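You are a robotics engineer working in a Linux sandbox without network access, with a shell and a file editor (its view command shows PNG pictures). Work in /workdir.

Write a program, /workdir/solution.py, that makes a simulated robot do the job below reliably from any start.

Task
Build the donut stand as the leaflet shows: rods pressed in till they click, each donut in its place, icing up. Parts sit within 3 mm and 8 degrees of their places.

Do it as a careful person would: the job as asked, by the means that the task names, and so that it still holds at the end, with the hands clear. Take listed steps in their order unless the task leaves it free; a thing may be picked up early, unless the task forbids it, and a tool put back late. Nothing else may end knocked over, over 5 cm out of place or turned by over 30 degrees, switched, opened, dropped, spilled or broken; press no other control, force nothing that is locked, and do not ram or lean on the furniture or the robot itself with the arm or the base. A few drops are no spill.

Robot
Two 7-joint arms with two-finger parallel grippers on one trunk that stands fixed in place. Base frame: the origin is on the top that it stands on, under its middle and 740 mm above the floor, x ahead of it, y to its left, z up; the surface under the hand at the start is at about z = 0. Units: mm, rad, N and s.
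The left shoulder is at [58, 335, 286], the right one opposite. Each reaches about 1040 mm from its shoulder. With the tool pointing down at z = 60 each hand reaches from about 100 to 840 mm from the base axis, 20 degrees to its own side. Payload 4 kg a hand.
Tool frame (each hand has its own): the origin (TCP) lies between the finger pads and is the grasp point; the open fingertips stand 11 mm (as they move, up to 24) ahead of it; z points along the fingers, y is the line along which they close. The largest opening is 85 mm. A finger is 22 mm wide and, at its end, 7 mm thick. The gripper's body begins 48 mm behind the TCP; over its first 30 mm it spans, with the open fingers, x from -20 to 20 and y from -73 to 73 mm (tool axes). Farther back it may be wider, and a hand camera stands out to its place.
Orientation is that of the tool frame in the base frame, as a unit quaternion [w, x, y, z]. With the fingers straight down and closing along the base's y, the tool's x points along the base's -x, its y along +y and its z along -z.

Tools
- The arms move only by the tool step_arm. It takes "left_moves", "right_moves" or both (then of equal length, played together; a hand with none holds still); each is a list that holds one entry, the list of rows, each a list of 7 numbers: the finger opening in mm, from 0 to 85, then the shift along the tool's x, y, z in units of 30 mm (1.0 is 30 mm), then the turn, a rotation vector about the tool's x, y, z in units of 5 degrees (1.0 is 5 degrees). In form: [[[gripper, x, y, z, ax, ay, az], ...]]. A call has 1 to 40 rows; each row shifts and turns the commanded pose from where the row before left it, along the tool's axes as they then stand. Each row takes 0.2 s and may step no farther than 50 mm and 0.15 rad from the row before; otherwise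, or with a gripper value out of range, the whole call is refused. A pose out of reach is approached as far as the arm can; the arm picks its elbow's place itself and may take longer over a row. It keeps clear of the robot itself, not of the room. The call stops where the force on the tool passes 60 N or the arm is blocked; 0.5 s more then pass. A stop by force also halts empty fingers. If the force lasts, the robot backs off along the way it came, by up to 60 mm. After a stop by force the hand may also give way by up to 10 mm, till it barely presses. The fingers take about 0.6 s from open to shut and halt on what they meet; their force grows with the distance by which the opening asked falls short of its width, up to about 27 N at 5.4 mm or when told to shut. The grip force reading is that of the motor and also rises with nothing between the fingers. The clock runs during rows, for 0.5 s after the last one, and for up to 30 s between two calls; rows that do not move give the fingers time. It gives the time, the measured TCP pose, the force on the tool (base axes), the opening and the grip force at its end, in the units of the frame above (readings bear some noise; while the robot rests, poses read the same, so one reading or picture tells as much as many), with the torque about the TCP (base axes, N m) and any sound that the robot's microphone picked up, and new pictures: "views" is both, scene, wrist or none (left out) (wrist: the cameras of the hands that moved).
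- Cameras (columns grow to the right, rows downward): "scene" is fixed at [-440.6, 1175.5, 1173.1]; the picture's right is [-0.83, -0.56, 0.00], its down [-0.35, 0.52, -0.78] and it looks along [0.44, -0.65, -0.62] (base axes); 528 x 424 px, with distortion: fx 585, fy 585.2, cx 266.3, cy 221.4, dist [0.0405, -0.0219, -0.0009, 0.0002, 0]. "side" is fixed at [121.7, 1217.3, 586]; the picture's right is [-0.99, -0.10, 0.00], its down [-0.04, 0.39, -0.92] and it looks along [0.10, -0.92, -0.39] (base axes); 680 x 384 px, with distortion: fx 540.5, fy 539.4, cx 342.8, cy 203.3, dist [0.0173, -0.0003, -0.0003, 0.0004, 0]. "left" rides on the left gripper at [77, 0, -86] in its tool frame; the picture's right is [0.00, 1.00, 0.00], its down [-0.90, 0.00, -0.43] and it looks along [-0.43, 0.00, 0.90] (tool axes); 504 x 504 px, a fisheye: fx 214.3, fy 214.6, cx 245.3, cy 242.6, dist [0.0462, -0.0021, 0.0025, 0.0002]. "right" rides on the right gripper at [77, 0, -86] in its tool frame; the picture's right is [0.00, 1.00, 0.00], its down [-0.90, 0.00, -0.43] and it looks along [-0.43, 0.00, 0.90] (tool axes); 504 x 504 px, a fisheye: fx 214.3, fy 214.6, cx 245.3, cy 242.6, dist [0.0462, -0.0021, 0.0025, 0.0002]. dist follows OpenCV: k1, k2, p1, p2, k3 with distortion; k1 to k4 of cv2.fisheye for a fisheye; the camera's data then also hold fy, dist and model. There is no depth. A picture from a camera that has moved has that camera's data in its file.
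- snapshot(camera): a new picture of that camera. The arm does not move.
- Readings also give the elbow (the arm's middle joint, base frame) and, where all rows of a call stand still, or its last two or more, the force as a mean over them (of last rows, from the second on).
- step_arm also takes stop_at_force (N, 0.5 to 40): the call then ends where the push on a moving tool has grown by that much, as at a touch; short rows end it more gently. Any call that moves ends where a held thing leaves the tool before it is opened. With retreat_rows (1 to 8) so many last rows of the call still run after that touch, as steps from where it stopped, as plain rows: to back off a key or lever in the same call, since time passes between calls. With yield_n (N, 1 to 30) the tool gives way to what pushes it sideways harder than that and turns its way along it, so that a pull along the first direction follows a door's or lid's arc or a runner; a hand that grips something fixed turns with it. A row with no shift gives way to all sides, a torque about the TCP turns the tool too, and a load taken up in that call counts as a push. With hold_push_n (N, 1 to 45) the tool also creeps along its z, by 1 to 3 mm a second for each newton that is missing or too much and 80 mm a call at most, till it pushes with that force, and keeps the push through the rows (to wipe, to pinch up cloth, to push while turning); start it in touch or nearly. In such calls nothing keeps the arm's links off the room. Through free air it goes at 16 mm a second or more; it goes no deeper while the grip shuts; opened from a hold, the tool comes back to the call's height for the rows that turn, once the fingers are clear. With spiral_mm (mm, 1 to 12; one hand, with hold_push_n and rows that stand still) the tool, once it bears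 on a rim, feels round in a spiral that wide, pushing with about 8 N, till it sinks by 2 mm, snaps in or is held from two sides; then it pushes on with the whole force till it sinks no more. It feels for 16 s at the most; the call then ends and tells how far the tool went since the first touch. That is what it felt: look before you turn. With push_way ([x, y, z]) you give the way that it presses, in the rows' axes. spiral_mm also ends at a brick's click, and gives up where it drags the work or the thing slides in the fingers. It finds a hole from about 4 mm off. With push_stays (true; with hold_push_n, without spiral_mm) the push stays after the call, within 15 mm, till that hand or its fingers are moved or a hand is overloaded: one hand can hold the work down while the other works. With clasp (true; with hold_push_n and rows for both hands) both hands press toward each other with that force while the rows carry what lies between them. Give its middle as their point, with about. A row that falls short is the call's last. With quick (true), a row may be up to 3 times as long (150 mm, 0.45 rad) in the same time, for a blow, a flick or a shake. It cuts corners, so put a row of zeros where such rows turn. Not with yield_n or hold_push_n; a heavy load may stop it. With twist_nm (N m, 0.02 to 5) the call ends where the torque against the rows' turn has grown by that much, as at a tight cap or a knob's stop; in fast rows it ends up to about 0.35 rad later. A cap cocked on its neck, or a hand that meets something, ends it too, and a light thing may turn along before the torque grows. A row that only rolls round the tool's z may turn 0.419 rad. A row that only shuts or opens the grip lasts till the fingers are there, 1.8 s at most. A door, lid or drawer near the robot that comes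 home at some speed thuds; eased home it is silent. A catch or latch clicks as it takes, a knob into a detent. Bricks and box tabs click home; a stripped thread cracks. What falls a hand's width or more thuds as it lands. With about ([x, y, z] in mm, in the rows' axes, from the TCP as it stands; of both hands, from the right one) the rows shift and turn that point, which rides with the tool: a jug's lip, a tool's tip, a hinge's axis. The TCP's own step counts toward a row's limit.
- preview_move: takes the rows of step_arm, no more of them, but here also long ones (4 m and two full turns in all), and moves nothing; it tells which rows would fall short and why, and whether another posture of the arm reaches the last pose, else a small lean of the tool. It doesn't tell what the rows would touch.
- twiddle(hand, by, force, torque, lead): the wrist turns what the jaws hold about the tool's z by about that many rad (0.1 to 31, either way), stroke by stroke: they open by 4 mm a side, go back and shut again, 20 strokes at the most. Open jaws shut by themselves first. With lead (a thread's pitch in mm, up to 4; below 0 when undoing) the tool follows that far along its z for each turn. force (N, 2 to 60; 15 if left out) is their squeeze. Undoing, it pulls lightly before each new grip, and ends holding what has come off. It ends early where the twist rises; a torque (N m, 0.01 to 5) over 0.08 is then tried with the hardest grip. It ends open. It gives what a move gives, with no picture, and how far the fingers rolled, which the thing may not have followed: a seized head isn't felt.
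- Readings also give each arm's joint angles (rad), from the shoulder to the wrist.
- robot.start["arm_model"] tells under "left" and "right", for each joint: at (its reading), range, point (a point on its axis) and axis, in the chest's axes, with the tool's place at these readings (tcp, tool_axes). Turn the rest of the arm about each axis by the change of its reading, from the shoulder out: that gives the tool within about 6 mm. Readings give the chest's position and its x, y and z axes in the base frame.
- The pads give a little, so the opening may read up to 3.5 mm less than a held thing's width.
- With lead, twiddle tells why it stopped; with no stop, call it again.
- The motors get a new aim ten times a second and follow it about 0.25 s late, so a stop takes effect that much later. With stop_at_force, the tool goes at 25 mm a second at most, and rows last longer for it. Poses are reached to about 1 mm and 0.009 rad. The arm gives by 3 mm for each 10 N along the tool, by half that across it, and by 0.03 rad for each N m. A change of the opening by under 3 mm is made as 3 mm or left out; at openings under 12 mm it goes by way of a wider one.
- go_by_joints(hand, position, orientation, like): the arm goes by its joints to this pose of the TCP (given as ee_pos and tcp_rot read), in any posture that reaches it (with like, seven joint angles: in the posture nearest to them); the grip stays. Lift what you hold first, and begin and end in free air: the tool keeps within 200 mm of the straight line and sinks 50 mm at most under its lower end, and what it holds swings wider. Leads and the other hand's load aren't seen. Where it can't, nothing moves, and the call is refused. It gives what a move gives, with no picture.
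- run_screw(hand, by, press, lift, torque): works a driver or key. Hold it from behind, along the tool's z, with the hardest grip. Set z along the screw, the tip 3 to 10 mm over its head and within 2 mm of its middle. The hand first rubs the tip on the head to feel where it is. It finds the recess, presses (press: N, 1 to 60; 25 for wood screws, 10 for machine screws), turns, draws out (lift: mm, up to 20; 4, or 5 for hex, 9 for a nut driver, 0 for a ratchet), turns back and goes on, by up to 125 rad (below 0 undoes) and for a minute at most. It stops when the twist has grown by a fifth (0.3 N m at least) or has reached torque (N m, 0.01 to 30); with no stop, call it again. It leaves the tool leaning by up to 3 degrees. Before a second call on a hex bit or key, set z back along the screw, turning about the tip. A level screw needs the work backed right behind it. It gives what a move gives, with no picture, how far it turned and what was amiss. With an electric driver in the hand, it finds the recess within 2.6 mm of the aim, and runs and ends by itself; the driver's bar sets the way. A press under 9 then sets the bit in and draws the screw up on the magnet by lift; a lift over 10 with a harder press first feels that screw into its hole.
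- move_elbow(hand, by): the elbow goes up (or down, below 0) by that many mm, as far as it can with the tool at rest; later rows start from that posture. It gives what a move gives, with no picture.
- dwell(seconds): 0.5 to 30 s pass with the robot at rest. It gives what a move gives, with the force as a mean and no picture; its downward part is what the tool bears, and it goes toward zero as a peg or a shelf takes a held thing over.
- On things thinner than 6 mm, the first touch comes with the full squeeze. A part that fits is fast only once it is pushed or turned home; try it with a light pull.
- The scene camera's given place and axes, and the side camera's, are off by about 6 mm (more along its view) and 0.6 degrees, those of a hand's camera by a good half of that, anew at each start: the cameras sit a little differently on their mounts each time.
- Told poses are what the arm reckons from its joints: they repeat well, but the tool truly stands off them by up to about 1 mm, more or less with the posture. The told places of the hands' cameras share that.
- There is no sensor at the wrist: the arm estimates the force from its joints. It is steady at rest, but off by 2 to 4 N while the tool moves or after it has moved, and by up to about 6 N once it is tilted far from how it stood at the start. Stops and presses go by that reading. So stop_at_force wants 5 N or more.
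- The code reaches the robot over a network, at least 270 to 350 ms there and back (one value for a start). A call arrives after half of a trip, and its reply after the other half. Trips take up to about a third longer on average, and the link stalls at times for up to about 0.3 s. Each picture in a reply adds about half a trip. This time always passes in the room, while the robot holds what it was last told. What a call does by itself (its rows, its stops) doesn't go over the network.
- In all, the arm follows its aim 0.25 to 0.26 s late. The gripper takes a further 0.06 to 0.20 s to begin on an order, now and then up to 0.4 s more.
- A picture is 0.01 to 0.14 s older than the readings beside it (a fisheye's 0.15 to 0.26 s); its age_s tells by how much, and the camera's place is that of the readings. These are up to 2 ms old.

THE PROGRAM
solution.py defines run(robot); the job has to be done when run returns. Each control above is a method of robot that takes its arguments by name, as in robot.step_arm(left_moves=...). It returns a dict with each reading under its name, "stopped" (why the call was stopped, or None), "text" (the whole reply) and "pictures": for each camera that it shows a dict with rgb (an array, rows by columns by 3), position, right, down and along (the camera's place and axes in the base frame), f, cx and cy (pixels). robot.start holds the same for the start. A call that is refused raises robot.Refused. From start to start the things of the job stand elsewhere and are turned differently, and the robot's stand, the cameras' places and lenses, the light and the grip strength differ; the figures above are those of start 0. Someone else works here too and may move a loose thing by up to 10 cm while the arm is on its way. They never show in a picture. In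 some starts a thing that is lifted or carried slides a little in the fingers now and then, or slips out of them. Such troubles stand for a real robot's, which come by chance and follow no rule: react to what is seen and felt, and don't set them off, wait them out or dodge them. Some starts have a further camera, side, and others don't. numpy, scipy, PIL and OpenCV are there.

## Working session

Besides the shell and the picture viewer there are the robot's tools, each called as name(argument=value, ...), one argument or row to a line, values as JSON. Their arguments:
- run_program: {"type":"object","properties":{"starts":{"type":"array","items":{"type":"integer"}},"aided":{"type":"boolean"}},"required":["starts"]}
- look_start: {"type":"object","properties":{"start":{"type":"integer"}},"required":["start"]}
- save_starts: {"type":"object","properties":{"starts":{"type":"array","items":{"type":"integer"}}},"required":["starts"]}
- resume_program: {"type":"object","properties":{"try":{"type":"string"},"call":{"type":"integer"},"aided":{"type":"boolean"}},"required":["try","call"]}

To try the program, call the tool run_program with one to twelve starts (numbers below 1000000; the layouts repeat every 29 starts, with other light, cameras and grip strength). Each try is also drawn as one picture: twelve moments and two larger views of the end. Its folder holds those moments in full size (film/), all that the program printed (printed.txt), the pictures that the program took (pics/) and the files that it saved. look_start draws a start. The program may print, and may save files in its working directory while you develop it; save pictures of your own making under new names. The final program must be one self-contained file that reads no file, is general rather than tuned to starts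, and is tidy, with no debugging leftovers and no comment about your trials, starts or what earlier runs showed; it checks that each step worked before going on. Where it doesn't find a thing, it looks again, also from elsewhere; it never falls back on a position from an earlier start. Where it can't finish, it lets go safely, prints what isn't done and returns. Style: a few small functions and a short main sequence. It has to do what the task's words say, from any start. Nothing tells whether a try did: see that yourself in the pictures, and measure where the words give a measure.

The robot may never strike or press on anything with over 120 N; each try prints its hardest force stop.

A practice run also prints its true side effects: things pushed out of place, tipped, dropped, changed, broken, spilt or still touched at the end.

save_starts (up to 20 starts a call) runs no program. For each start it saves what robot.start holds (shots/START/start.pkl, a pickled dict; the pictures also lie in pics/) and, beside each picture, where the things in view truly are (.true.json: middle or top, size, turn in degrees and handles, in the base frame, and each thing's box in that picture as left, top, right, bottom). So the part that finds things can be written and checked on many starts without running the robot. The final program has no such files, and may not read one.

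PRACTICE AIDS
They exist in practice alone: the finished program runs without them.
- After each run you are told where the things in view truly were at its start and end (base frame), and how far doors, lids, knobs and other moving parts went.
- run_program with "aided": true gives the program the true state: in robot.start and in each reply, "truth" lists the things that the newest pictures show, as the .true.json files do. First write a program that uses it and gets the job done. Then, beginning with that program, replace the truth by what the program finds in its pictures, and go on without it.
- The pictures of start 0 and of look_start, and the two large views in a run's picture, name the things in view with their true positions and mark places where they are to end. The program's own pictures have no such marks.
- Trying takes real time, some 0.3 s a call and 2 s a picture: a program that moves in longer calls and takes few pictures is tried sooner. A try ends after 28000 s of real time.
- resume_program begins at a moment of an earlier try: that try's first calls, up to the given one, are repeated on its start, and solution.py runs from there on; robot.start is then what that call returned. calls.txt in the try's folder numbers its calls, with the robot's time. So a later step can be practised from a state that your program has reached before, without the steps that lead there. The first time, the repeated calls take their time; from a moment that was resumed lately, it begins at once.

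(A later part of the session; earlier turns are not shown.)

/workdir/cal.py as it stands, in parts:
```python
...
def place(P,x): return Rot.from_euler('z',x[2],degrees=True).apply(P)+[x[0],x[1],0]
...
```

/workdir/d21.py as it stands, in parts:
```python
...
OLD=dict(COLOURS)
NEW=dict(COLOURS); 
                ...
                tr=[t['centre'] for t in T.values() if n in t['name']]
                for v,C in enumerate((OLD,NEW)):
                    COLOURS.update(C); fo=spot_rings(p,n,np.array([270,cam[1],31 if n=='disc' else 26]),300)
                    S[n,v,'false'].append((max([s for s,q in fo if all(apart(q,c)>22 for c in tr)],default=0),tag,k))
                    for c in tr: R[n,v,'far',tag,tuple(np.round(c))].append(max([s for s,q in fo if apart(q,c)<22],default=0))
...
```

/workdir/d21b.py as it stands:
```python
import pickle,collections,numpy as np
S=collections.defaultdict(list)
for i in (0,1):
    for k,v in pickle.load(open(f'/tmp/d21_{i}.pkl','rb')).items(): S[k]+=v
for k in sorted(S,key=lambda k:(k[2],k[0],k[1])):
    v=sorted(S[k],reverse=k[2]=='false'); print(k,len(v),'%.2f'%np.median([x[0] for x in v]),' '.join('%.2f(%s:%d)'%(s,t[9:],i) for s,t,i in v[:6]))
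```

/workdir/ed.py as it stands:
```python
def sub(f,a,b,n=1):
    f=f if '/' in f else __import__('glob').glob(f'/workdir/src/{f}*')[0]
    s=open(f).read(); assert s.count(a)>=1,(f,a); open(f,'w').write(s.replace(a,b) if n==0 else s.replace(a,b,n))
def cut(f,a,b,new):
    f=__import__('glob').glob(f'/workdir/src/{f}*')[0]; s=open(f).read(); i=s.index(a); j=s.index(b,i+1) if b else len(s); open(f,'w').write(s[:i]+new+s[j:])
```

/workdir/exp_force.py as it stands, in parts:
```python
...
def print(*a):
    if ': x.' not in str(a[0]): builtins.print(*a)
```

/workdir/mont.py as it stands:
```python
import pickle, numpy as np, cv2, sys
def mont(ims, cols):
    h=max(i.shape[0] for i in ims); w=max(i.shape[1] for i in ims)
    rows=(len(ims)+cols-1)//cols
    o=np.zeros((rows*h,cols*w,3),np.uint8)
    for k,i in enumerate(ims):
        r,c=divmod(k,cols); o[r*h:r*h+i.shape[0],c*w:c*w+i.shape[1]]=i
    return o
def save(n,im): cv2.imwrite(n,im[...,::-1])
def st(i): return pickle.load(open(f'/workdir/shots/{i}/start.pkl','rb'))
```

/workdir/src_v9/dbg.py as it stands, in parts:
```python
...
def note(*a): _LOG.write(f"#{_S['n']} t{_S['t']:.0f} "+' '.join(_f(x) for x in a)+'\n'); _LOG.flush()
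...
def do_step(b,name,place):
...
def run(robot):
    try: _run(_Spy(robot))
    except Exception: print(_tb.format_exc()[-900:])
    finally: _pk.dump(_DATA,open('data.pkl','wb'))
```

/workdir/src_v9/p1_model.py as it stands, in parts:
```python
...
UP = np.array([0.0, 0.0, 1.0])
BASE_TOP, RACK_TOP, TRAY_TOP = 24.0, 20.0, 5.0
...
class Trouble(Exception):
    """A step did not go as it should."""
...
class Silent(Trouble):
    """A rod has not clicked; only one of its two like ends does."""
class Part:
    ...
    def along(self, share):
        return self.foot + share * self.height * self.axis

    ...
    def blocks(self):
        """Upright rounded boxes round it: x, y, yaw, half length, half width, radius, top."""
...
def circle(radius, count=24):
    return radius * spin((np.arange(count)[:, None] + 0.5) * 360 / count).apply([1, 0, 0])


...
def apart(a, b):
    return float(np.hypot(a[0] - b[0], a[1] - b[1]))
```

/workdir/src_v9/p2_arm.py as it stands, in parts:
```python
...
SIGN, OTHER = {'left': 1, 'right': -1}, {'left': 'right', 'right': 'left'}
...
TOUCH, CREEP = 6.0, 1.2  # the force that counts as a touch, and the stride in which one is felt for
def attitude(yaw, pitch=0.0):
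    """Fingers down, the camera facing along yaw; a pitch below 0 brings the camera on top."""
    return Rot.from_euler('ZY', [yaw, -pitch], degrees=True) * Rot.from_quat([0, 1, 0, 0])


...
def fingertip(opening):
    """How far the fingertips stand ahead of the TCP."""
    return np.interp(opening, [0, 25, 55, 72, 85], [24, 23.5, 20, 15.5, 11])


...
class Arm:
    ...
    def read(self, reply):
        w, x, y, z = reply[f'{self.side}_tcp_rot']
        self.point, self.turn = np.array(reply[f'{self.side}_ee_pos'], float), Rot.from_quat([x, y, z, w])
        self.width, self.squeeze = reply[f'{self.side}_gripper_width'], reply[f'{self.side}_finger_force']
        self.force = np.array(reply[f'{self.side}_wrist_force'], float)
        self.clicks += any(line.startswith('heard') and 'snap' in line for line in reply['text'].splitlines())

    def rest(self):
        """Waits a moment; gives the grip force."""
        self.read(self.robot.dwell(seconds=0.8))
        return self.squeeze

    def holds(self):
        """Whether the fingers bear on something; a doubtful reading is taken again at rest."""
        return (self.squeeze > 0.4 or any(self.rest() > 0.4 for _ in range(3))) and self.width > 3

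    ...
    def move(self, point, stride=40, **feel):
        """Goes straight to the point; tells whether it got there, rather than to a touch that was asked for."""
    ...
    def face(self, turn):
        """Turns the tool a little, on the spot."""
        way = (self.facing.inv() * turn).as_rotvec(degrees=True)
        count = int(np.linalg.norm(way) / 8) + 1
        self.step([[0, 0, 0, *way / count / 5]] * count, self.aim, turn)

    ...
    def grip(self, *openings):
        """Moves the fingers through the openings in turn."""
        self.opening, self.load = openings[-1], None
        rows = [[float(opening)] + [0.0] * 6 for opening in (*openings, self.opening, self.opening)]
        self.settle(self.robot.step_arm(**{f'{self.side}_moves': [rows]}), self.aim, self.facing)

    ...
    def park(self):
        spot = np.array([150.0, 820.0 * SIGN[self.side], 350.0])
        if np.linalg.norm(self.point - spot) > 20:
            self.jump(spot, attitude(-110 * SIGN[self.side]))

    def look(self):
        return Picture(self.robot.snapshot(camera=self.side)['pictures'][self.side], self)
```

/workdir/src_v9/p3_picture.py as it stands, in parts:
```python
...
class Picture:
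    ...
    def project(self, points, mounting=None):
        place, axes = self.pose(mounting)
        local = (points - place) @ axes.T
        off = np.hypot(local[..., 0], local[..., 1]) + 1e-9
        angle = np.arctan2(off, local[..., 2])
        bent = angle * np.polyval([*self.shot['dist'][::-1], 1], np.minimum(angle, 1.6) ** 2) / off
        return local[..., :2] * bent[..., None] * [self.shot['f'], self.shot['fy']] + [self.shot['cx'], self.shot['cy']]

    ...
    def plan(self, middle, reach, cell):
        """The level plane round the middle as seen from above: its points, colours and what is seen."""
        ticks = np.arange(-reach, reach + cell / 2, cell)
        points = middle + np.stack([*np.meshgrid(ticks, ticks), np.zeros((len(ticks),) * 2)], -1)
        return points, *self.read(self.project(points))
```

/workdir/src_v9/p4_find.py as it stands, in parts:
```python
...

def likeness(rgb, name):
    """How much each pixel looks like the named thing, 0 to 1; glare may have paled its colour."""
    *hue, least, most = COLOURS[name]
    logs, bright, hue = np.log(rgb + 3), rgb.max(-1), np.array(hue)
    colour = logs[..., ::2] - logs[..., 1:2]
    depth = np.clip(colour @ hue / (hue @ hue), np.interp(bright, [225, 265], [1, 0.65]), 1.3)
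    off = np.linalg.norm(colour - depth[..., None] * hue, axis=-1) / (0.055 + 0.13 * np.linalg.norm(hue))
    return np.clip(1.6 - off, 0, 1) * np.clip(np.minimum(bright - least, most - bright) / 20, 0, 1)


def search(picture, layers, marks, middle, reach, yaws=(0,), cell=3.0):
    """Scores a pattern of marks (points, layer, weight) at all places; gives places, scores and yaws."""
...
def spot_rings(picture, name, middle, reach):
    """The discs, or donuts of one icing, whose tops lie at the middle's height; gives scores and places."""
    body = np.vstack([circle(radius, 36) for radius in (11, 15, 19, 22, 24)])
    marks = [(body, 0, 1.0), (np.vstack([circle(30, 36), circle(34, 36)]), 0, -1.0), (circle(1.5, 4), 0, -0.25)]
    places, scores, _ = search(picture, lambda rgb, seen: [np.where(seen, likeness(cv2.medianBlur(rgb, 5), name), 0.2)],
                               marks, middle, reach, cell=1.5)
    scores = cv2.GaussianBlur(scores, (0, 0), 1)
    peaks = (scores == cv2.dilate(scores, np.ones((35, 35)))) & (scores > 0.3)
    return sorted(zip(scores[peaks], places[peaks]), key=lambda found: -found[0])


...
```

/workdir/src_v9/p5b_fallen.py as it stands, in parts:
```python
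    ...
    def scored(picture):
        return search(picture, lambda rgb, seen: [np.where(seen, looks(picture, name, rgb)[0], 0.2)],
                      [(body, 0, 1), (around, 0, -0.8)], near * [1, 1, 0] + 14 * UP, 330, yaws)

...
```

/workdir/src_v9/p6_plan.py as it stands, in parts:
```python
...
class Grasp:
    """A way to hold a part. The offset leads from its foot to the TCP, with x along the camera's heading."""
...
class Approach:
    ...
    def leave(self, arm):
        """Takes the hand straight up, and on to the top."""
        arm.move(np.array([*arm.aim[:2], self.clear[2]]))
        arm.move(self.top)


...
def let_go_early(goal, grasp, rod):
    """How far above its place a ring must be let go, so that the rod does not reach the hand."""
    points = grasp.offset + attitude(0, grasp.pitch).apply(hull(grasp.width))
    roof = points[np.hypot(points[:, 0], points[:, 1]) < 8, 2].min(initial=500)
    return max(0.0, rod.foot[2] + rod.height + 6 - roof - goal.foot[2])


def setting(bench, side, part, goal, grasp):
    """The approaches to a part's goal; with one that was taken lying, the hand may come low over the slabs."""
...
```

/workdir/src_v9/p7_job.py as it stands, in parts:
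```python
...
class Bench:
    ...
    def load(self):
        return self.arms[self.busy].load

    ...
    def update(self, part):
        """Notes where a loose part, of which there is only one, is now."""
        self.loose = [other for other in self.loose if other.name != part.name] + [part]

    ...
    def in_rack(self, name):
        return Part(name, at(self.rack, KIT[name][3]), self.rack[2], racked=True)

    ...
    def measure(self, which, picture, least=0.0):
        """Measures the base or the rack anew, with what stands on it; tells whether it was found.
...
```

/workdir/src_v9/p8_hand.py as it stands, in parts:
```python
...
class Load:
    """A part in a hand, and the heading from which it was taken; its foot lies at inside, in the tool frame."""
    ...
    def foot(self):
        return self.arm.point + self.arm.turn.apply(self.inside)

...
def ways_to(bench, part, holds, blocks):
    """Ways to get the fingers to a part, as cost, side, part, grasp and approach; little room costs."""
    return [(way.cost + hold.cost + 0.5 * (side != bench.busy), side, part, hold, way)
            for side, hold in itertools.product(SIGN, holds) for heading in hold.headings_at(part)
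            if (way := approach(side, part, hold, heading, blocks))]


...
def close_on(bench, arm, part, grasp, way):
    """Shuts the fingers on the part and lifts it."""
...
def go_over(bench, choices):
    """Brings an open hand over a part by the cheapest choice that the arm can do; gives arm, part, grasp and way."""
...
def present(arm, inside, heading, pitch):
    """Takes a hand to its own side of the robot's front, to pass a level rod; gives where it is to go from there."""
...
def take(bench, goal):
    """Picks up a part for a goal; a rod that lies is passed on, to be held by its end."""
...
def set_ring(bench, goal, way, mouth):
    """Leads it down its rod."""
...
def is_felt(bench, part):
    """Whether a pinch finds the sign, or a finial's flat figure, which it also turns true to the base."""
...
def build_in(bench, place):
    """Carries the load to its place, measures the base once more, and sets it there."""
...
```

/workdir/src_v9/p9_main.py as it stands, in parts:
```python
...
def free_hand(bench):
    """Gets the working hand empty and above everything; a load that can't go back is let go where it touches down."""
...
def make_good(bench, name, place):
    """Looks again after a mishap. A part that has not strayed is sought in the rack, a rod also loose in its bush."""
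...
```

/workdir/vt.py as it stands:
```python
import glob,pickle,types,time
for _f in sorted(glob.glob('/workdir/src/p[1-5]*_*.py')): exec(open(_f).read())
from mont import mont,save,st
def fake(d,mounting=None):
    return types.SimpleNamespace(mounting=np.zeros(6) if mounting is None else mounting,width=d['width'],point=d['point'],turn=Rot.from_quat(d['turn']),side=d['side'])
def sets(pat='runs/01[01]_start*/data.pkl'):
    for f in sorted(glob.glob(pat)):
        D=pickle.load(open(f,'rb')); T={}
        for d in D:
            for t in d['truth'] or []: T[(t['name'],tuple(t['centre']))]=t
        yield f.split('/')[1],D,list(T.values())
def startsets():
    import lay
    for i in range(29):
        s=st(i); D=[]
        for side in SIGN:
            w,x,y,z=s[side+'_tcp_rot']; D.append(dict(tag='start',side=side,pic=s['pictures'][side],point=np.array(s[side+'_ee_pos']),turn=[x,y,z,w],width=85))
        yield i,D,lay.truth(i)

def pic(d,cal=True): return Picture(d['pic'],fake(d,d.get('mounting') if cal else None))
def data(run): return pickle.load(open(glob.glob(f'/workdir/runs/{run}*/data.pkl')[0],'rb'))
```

```bash
cd /workdir && python3 - <<'E'
from ed import sub,cut
sub('p4', '''def likeness(rgb, name):
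    """How much each pixel looks like the named thing, 0 to 1; glare may have paled its colour."""''', '''def likeness(rgb, name, light=1.0):
    """How much each pixel looks like the named thing in such light, 0 to 1; glare may have paled its colour."""''')
sub('p4', "np.minimum(bright - least, most - bright) / 20", "np.minimum(bright / light - least, most - bright) / 20")
cut('p4', '''    body = np.vstack([circle(radius, 36)''', "    peaks = (scores ==", '''    def scored(light):
        return search(picture, lambda rgb, seen: [np.where(seen, likeness(cv2.medianBlur(rgb, 5), name, light), 0.2)],
                      marks, middle, reach, cell=1.5)

    body = np.vstack([circle(radius, 36) for radius in (11, 15, 19, 22, 24)])
    marks = [(body, 0, 1.0), (np.vstack([circle(30, 36), circle(34, 36)]), 0, -1.0), (circle(1.5, 4), 0, -0.25)]
    (places, *_), maps, _ = zip(*(scored(light) for light in (1, 0.6, 0.35)))
    scores = cv2.GaussianBlur(np.max(maps, 0), (0, 0), 1)
''')
s=open('d21.py').read().replace("enumerate((OLD,NEW))","enumerate((OLD,))").replace("S[n,v,'false'].append((max([s for s,q in fo if all(apart(q,c)>22 for c in tr)],default=0),tag,k))","S[n,v,'false'].append((max([s for s,q in fo if all(apart(q,c)>22 for c in tr+[t['centre'] for t in T.values() if n=='dough' and 'disc' in t['name']])],default=0),tag,k))")
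open('d21.py','w').write(s)
E
(python3 d21.py 0 & python3 d21.py 1; wait); python3 d21b.py
```

```text
('chocolate', 0, 'false') 117 0.00 0.00(122:2) 0.00(122:1) 0.00(122:0) 0.00(121:2) 0.00(121:1) 0.00(121:0)
('disc', 0, 'false') 117 0.00 0.41(121:2) 0.37(107:2) 0.37(20:2) 0.37(11:2) 0.36(120:2) 0.36(120:1)
('dough', 0, 'false') 117 0.00 0.33(3:2) 0.33(107:2) 0.32(119:2) 0.32(120:1) 0.30(121:2) 0.00(122:2)
('strawberry', 0, 'false') 117 0.00 0.00(122:2) 0.00(122:1) 0.00(122:0) 0.00(121:2) 0.00(121:1) 0.00(121:0)
('vanilla', 0, 'false') 117 0.00 0.35(102:0) 0.34(27:2) 0.34(111:1) 0.32(22:1) 0.32(121:0) 0.32(112:1)
('chocolate', 0, 'far') 117 0.77 0.52(9:0) 0.53(104:0) 0.56(16:0) 0.59(114:0) 0.63(103:0) 0.63(107:0)
('disc', 0, 'far') 117 0.79 0.53(112:0) 0.54(112:0) 0.54(9:0) 0.59(100:0) 0.61(2:0) 0.62(2:0)
('strawberry', 0, 'far') 117 0.88 0.64(25:0) 0.65(9:0) 0.70(9:0) 0.72(121:0) 0.76(13:0) 0.77(112:0)
('vanilla', 0, 'far') 117 0.95 0.64(13:0) 0.65(16:0) 0.69(113:0) 0.70(121:0) 0.72(26:0) 0.72(9:0)
('chocolate', 0, 'near') 462 0.72 0.46(23:48) 0.48(23:47) 0.48(25:44) 0.53(23:66) 0.56(122:83) 0.56(122:82)
('disc', 0, 'near') 383 0.86 0.63(25:31) 0.63(110:29) 0.64(109:34) 0.64(114:36) 0.65(26:28) 0.65(114:35)
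('strawberry', 0, 'near') 475 0.86 0.00(1:20) 0.00(1:21) 0.00(2:19) 0.00(2:20) 0.00(3:20) 0.00(3:21)
('vanilla', 0, 'near') 449 0.70 0.34(25:50) 0.34(25:75) 0.38(23:76) 0.39(23:78) 0.43(101:57) 0.43(25:74)
```

```bash
cd /workdir && python3 - <<'E'
from vt import *
from PIL import Image
ims=[]
for s,k in (('25',50),('25',75),('23',76),('101',57)):
    f=sorted(glob.glob(f'runs/04[3-9]_start{s}/data.pkl')+glob.glob(f'runs/038_start{s}/data.pkl'))[-1]; d=pickle.load(open(f,'rb'))[k]; p=pic(d)
    c=min([np.array(t['centre']) for t in d['truth'] if 'vanilla' in t['name']],key=lambda c:np.linalg.norm((c-d['point'])*[1,1,.2]))+8*UP
    pts,rgb,seen=p.plan(c,45,0.4); like=likeness(cv2.medianBlur(rgb,5),'vanilla',0.6)*seen+0.2*~seen
    ims+=[np.clip(rgb,0,255).astype(np.uint8),np.dstack([like*255]*3).astype(np.uint8)]
    rgb,seen=p.read(p.project(c+np.vstack([circle(r,12) for r in (12,17,22)]))[None]); rgb=rgb[0][seen[0]]; L=np.log(rgb+3)
    print(s,k,c.round(),np.median(rgb,0),np.median(L[:,0]-L[:,1]),np.median(L[:,2]-L[:,1]))
Image.fromarray(mont(ims,4)).save('v/a.png')
E
```

```text
25 50 [310. 124.  56.] [253.77655 250.48624 227.8888 ] 0.012624025 -0.09342718
25 75 [334.  31. 108.] [248.29155 225.38258 203.33669] 0.062130928 -0.12087321
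23 76 [207.  92. 216.] [257.74997 253.61496 252.08911] 0.016031027 -0.006323099
101 57 [210. -58.  82.] [228.47855 218.01373 190.06763] 0.04731345 -0.1172061
```

View /workdir/v/a.png

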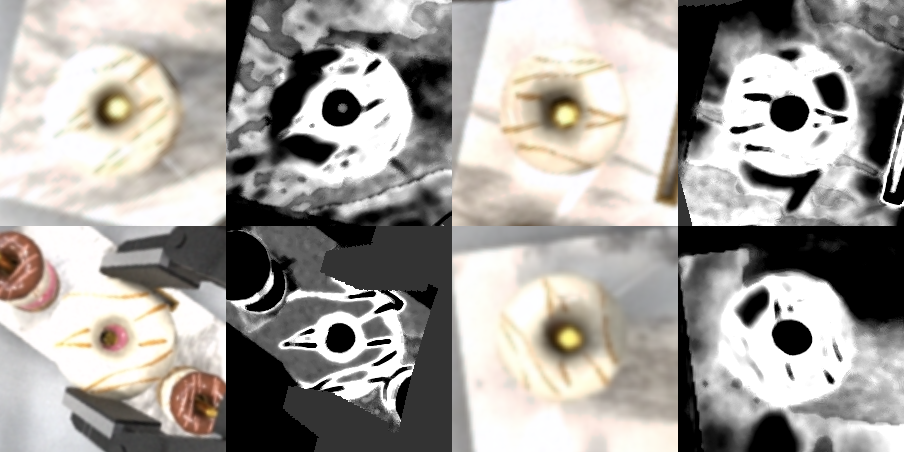

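```bash
cd /workdir && python3 - <<'E'
from ed import sub,cut
cut('p8', "def check(", None, '''def is_seen(picture, ring, below):
    """Whether a ring shows in its place; as white icing may glare, it is enough if it hides the ring below."""
    def shows(part):
        return bool(spot_rings(picture, part.name, part.foot + min(part.height, 21) * UP, 8))

    return shows(ring) or (below.is_ring and not shows(below))


def check(bench, part, arm, way):
    """Counts the part as built in, unless it is then not seen or felt in its place. A rod has been heard to click."""
    arm.move(np.array([*arm.aim[:2], way.clear[2]]))
    pile = bench.pile(part.foot)
    bench.built.append(part)
    bench.measure('base', bench.look(arm), least=3)
    seen = part.is_ring and is_seen(arm.look(), part, pile[-1])
    way.leave(arm)
    if not (seen if part.is_ring else part.kind == 'rod' or is_felt(bench, part)):
        bench.built.remove(part)
        raise Trouble('it is not in its place')


''')
sub('p7', "        pile = [part for part in self.built if apart(part.foot, foot) < 10]\n", "        pile = self.pile(foot)\n")
sub('p7', "    def goal(self", '''    def pile(self, place):
        """What is built in at a place, from the rod on."""
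        return [part for part in self.built if apart(part.foot, place) < 10]

    def goal(self''')
sub('p6', '''    rods = [rod for rod in bench.built if rod.kind == 'rod' and apart(rod.foot, goal.foot) < 10]
    early = let_go_early(goal, grasp, rods[0]) if goal.is_ring and rods else 0
''', '''    early = let_go_early(goal, grasp, pile[0]) if goal.is_ring and (pile := bench.pile(goal.foot)) else 0
''')
sub('p8', "max([rod.along(1)[2] for rod in bench.built if apart(rod.foot, goal.foot) < 10], default=BASE_TOP)", "max((part.along(1)[2] for part in bench.pile(goal.foot)), default=BASE_TOP)")
sub('p6', "def grasps(part):", '''def end_grasp(rod, depth):
    """A hold in line with a rod, with so much of it between the fingers."""
    return Grasp(0, (rod.height - depth + fingertip(rod.width)) * UP, rod.width, 30)


def grasps(part):''')
cut('p8', "def hand_over(", "def take(", '''def change_hands(bench, grasp, inside):
    """The other hand shuts on the rod; then the first lets go and draws back."""
    rod, giver, taker = bench.load.part, bench.load.arm, bench.arms[OTHER[bench.busy]]
    taker.grip(0)
    taker.rest()
    note('passed', taker.width, taker.squeeze, taker.force, giver.force)
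    if not taker.holds():
        raise Trouble('the other hand missed it')
    taker.load, bench.busy = Load(taker, bench.in_rack(rod.name), grasp, 0, inside), taker.side
    giver.grip(40)
    giver.move(giver.aim - 80 * giver.facing.apply(UP))
    taker.move(taker.aim + [0, 100 * SIGN[taker.side], 0])
    giver.park()
    taker.face(attitude(180))


def hand_over(bench):
    """Passes a rod to the other hand, which feels for its free end and takes it there, crosswise to the first."""
    load, giver, taker = bench.load, bench.load.arm, bench.arms[OTHER[bench.busy]]
    taker.grip(0)
    out, ready = np.array([0.0, SIGN[taker.side], 0.0]), present(taker, 50 * UP, 180, 0)
    giver.move(present(giver, load.inside, out[1] * (-90 if load.grasp.pitch > 0 else 90), load.grasp.pitch))
    taker.move(ready)
    if taker.move(ready - 55 * out, CREEP, stop_at_force=TOUCH):
        raise Trouble('its end is not felt')
    pads = giver.point + giver.turn.apply([[x, 0, fingertip(8)] for x in (-11, 11)])
    touch, depth = taker.point, min(40, ((taker.point - pads) @ out).min() - fingertip(0) - 4)
    note('felt end', (touch - load.foot()) @ out - 24, depth)
    taker.move(touch + 4 * out)
    taker.grip(30)
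    taker.move(touch - depth * out, 10, stop_at_force=TOUCH)
    grasp = end_grasp(load.part, depth)
    change_hands(bench, grasp, grasp.offset)


def turn_round(bench, rod):
    """Draws a rod out of its bush; the other hand takes it by the middle, and hands it back the other way round."""
    bench.update(rod)
    close_on(bench, *go_over(bench, ways_to(bench, rod, [end_grasp(rod, 28)], bench.blocks(rod))))
    load, taker, half = bench.load, bench.arms[OTHER[bench.busy]], rod.height / 2
    taker.grip(36)
    ready = present(taker, 10 * UP, 90 * SIGN[taker.side], 90)
    load.arm.move(present(load.arm, load.inside - half * UP, 180, 0))
    taker.move(ready, 10, stop_at_force=TOUCH)
    change_hands(bench, Grasp(-90, np.array([-10, 0, half]), 8, 30), np.array([-half, 0, 10]))
    hand_over(bench)


''')
sub('p8', '''    if part.kind == 'rod' and part.lying:
        hand_over(bench)
''', '''    if part.kind == 'rod' and part.lying:
        hand_over(bench)
        if all(way.cost > 0.8 for way in setting(bench, bench.busy, bench.load.part, goal, bench.load.grasp)):
            hand_over(bench)
''')
sub('p8', '''    """Picks up a part for a goal; a rod that lies is passed on, to be held by its end."""''', '''    """Picks up a part for a goal; a rod that lies is passed on, till a hand that can set it holds it by its end."""''')
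cut('p8', "    while not arm.clicks:", "def set_ring(", '''    while not arm.clicks and arm.force[2] < 50 and arm.point[2] + 48 > goal.height:
        arm.move(arm.aim - 3 * UP)
    note('pressed', arm.point, arm.force)
    arm.move(arm.point)


''')
sub('p8', '''    way.leave(arm)
    if not (seen if part.is_ring else part.kind == 'rod' or is_felt(bench, part)):
        bench.built.remove(part)
        raise Trouble('it is not in its place')
''', '''    way.leave(arm)
    if not (seen if part.is_ring else arm.clicks if part.kind == 'rod' else is_felt(bench, part)):
        bench.built.remove(part)
        raise Silent('it did not click') if part.kind == 'rod' else Trouble('it is not in its place')
''')
sub('p8', "unless it is then not seen or felt in its place. A rod has been heard to click.", "if a ring is then seen in its place, a rod has clicked, or the others are felt.")
cut('p9', "def do_step(", "def run(", '''def do_step(bench, name, place):
    """Builds one part in; after a mishap it frees the hand, looks again and begins anew."""
    last = None
    for _ in range(10):
        try:
            if isinstance(last, Silent):
                turn_round(bench, bench.goal(name, place))
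            else:
                if last:
                    make_good(bench, name, place)
                take(bench, bench.goal(name, place))
            return build_in(bench, place)
        except Trouble as trouble:
            last = trouble
            print(f'The {name} ({place}): {trouble}.')
            note('TROUBLE', trouble)
            bench.setbacks[name] += 1
            free_hand(bench)
    raise Trouble(f'the {name} could not be built in')


''')
E
sed -n '/^def check/,/^$/p' src/p8_hand.py | head -3; sed -n '/^def build_in/,/^def is_seen/p' src/p8_hand.py
```

```text
def check(bench, part, arm, way):
    """Counts the part as built in, if a ring is then seen in its place, a rod has clicked, or the others are felt."""
    arm.move(np.array([*arm.aim[:2], way.clear[2]]))
def build_in(bench, place):
    """Carries the load to its place, measures the base once more, and sets it there."""
    load, goal = bench.load, bench.goal(bench.load.part.name, place)
    arm, way = load.arm, carry(bench, goal, load.grasp)
    level = max((part.along(1)[2] for part in bench.pile(goal.foot)), default=BASE_TOP)
    load.bring(np.array([*goal.foot[:2], level + (55 if level == BASE_TOP else 35)]))
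    bench.measure('base', bench.look(arm).behind([Part(goal.name, load.foot(), goal.yaw)]))
    goal = bench.goal(goal.name, place)
    arm.face(load.grasp.pose(goal, way.heading)[1])
    setter = set_ring if goal.is_ring else set_rod if goal.kind == 'rod' else set_on
    try:
        setter(bench, goal, way, np.array([*goal.foot[:2], level]))
    except Slipped:
        if goal.kind == 'rod':
            raise
        print(f'The {goal.name} slipped as it was set down.')
    release(load)
    check(bench, goal, arm, way)


def is_seen(picture, ring, below):
```

```bash
cd /workdir && ls && wc -l src/*.py && cat build.sh force.sh exp_force.py 2>/dev/null | head -150
```

```text
__pycache__
build.sh
cal.py
crop.py
d0r.npy
d1.py
d10.py
d11.py
d12.py
d13.py
d14.py
d15.py
d16.py
d17.py
d18.py
d19.py
d2.py
d20.py
d21.py
d21b.py
d22.py
d3.py
d4.py
d5.py
d6.py
d7.py
d8.py
d9.py
dg.py
dg2.py
dg3.py
dry.py
ed.py
ex.py
ex2.py
exp1.py
exp_drop.py
exp_flip.py
exp_force.py
exp_hand.py
fk.py
force.sh
fr.py
fy.py
fy2.py
geo.py
gridv.py
lay.py
lg.sh
mont.py
mv.py
mv2.py
near.py
off.py
pics
plan_test.py
proto.py
proto2.py
pt2.py
pt3.py
rk.py
rods.py
runs
seg.sh
shots
sign_test.py
sign_test2.py
slide.py
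slips.py
slips2.py
solution.py
src
src_v1
src_v2
src_v3
src_v4
src_v5
src_v6
src_v7
src_v8
src_v9
src_v9pre
start0
t1.py
t10.py
t11.py
t12.py
t13.py
t14.py
t15.py
t16.py
t17.py
t18.py
t19.py
t2.py
t20.py
t21.py
t22.py
t3.py
t4.py
t5.py
t6.py
t7.py
t8.py
t9.py
tr.py
v
vt.py
   67 src/dbg.py
  127 src/p1_model.py
  240 src/p2_arm.py
   56 src/p3_picture.py
  100 src/p4_find.py
  141 src/p5_edges.py
  105 src/p5b_fallen.py
  137 src/p6_plan.py
  188 src/p7_job.py
  368 src/p8_hand.py
  224 src/p9_main.py
 1753 total
#!/bin/bash
# ./build.sh [final] | [RUN STEP [COUNT]]
cd /workdir
if [ "$1" = final ]; then cat src/p[0-9]*.py | grep -v '^ *note(' | sed -e :a -e '/^\n*$/{$d;N;ba' -e '}' > solution.py; exit; fi
cat src/p[0-9]*.py > solution.py
python3 - "$@" >> solution.py <<'P'
import sys,pickle,glob
a=sys.argv[1:]; R=None; C=0
if a and a[0]!='-':
    d=glob.glob(f'/workdir/runs/{a[0]}*')[0]; R=pickle.load(open(d+'/states.pkl','rb'))[int(a[1])]
    L=open(d+'/log.txt').read().split('\n'); T=[l.split()[1] for l in L if l.startswith(f'#{R[0]} ')][0]
    print('resume',d,'log call',R[0],T,[l for l in open(d+'/calls.txt').read().split('\n') if l and abs(float(l.split()[1])-float(T[1:]))<0.6],file=sys.stderr)
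if len(a)>2: C=int(a[2])
if len(a)>3: R=(int(a[3]),R[1],a[4])
print(f'RESUME={R!r}\nCOUNT={C}')
P
cat src/dbg.py >> solution.py
python3 -m py_compile solution.py
#!/bin/bash
cd /workdir; ./build.sh - 0 ${2:-0} && cat exp_force.py >> solution.py && echo "FORCE=$1" >> solution.py && python3 -m py_compile solution.py

_carry=carry; _DROPPED=set()
def carry(b,goal,grasp):
    part=b.load.part; arm=b.load.arm
    if part.name in FORCE and part.name not in _DROPPED:
        _DROPPED.add(part.name); rng=np.random.default_rng(int(abs(b.base[0]*1000))+len(_DROPPED))
        s=rng.uniform(0.0,0.9); spot=np.array([*(arm.aim[:2]*(1-s)+s*goal.foot[:2]+rng.uniform(-40,40,2)*s),arm.aim[2]+5])
        arm.glide(spot,spin(rng.uniform(-70,70)*s)*arm.facing*Rot.from_euler('xy',rng.normal(0,5,2),degrees=True))
        arm.grip(arm.width+8); note('FORCED',arm.point)
        raise Slipped('forced drop')
    return _carry(b,goal,grasp)
_ms=measure_stray
def measure_stray(b,name,spot):
    r=_ms(b,name,spot); note('TRUE',str([(t['centre'],t['yaw'],t['tilt']) for t in _S['truth'] or [] if name in t['name']])); return r
_ds=do_step
def do_step(b,name,place):
    try: _ds(b,name,place)
    except Trouble as t: print('GAVE UP',name); note('GAVE UP',name)
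_mg=make_good
def make_good(b,name,place):
    if b.setbacks[name]>4: raise Trouble('x')
    return _mg(b,name,place)
import builtins
def print(*a):
    if ': x.' not in str(a[0]): builtins.print(*a)
```

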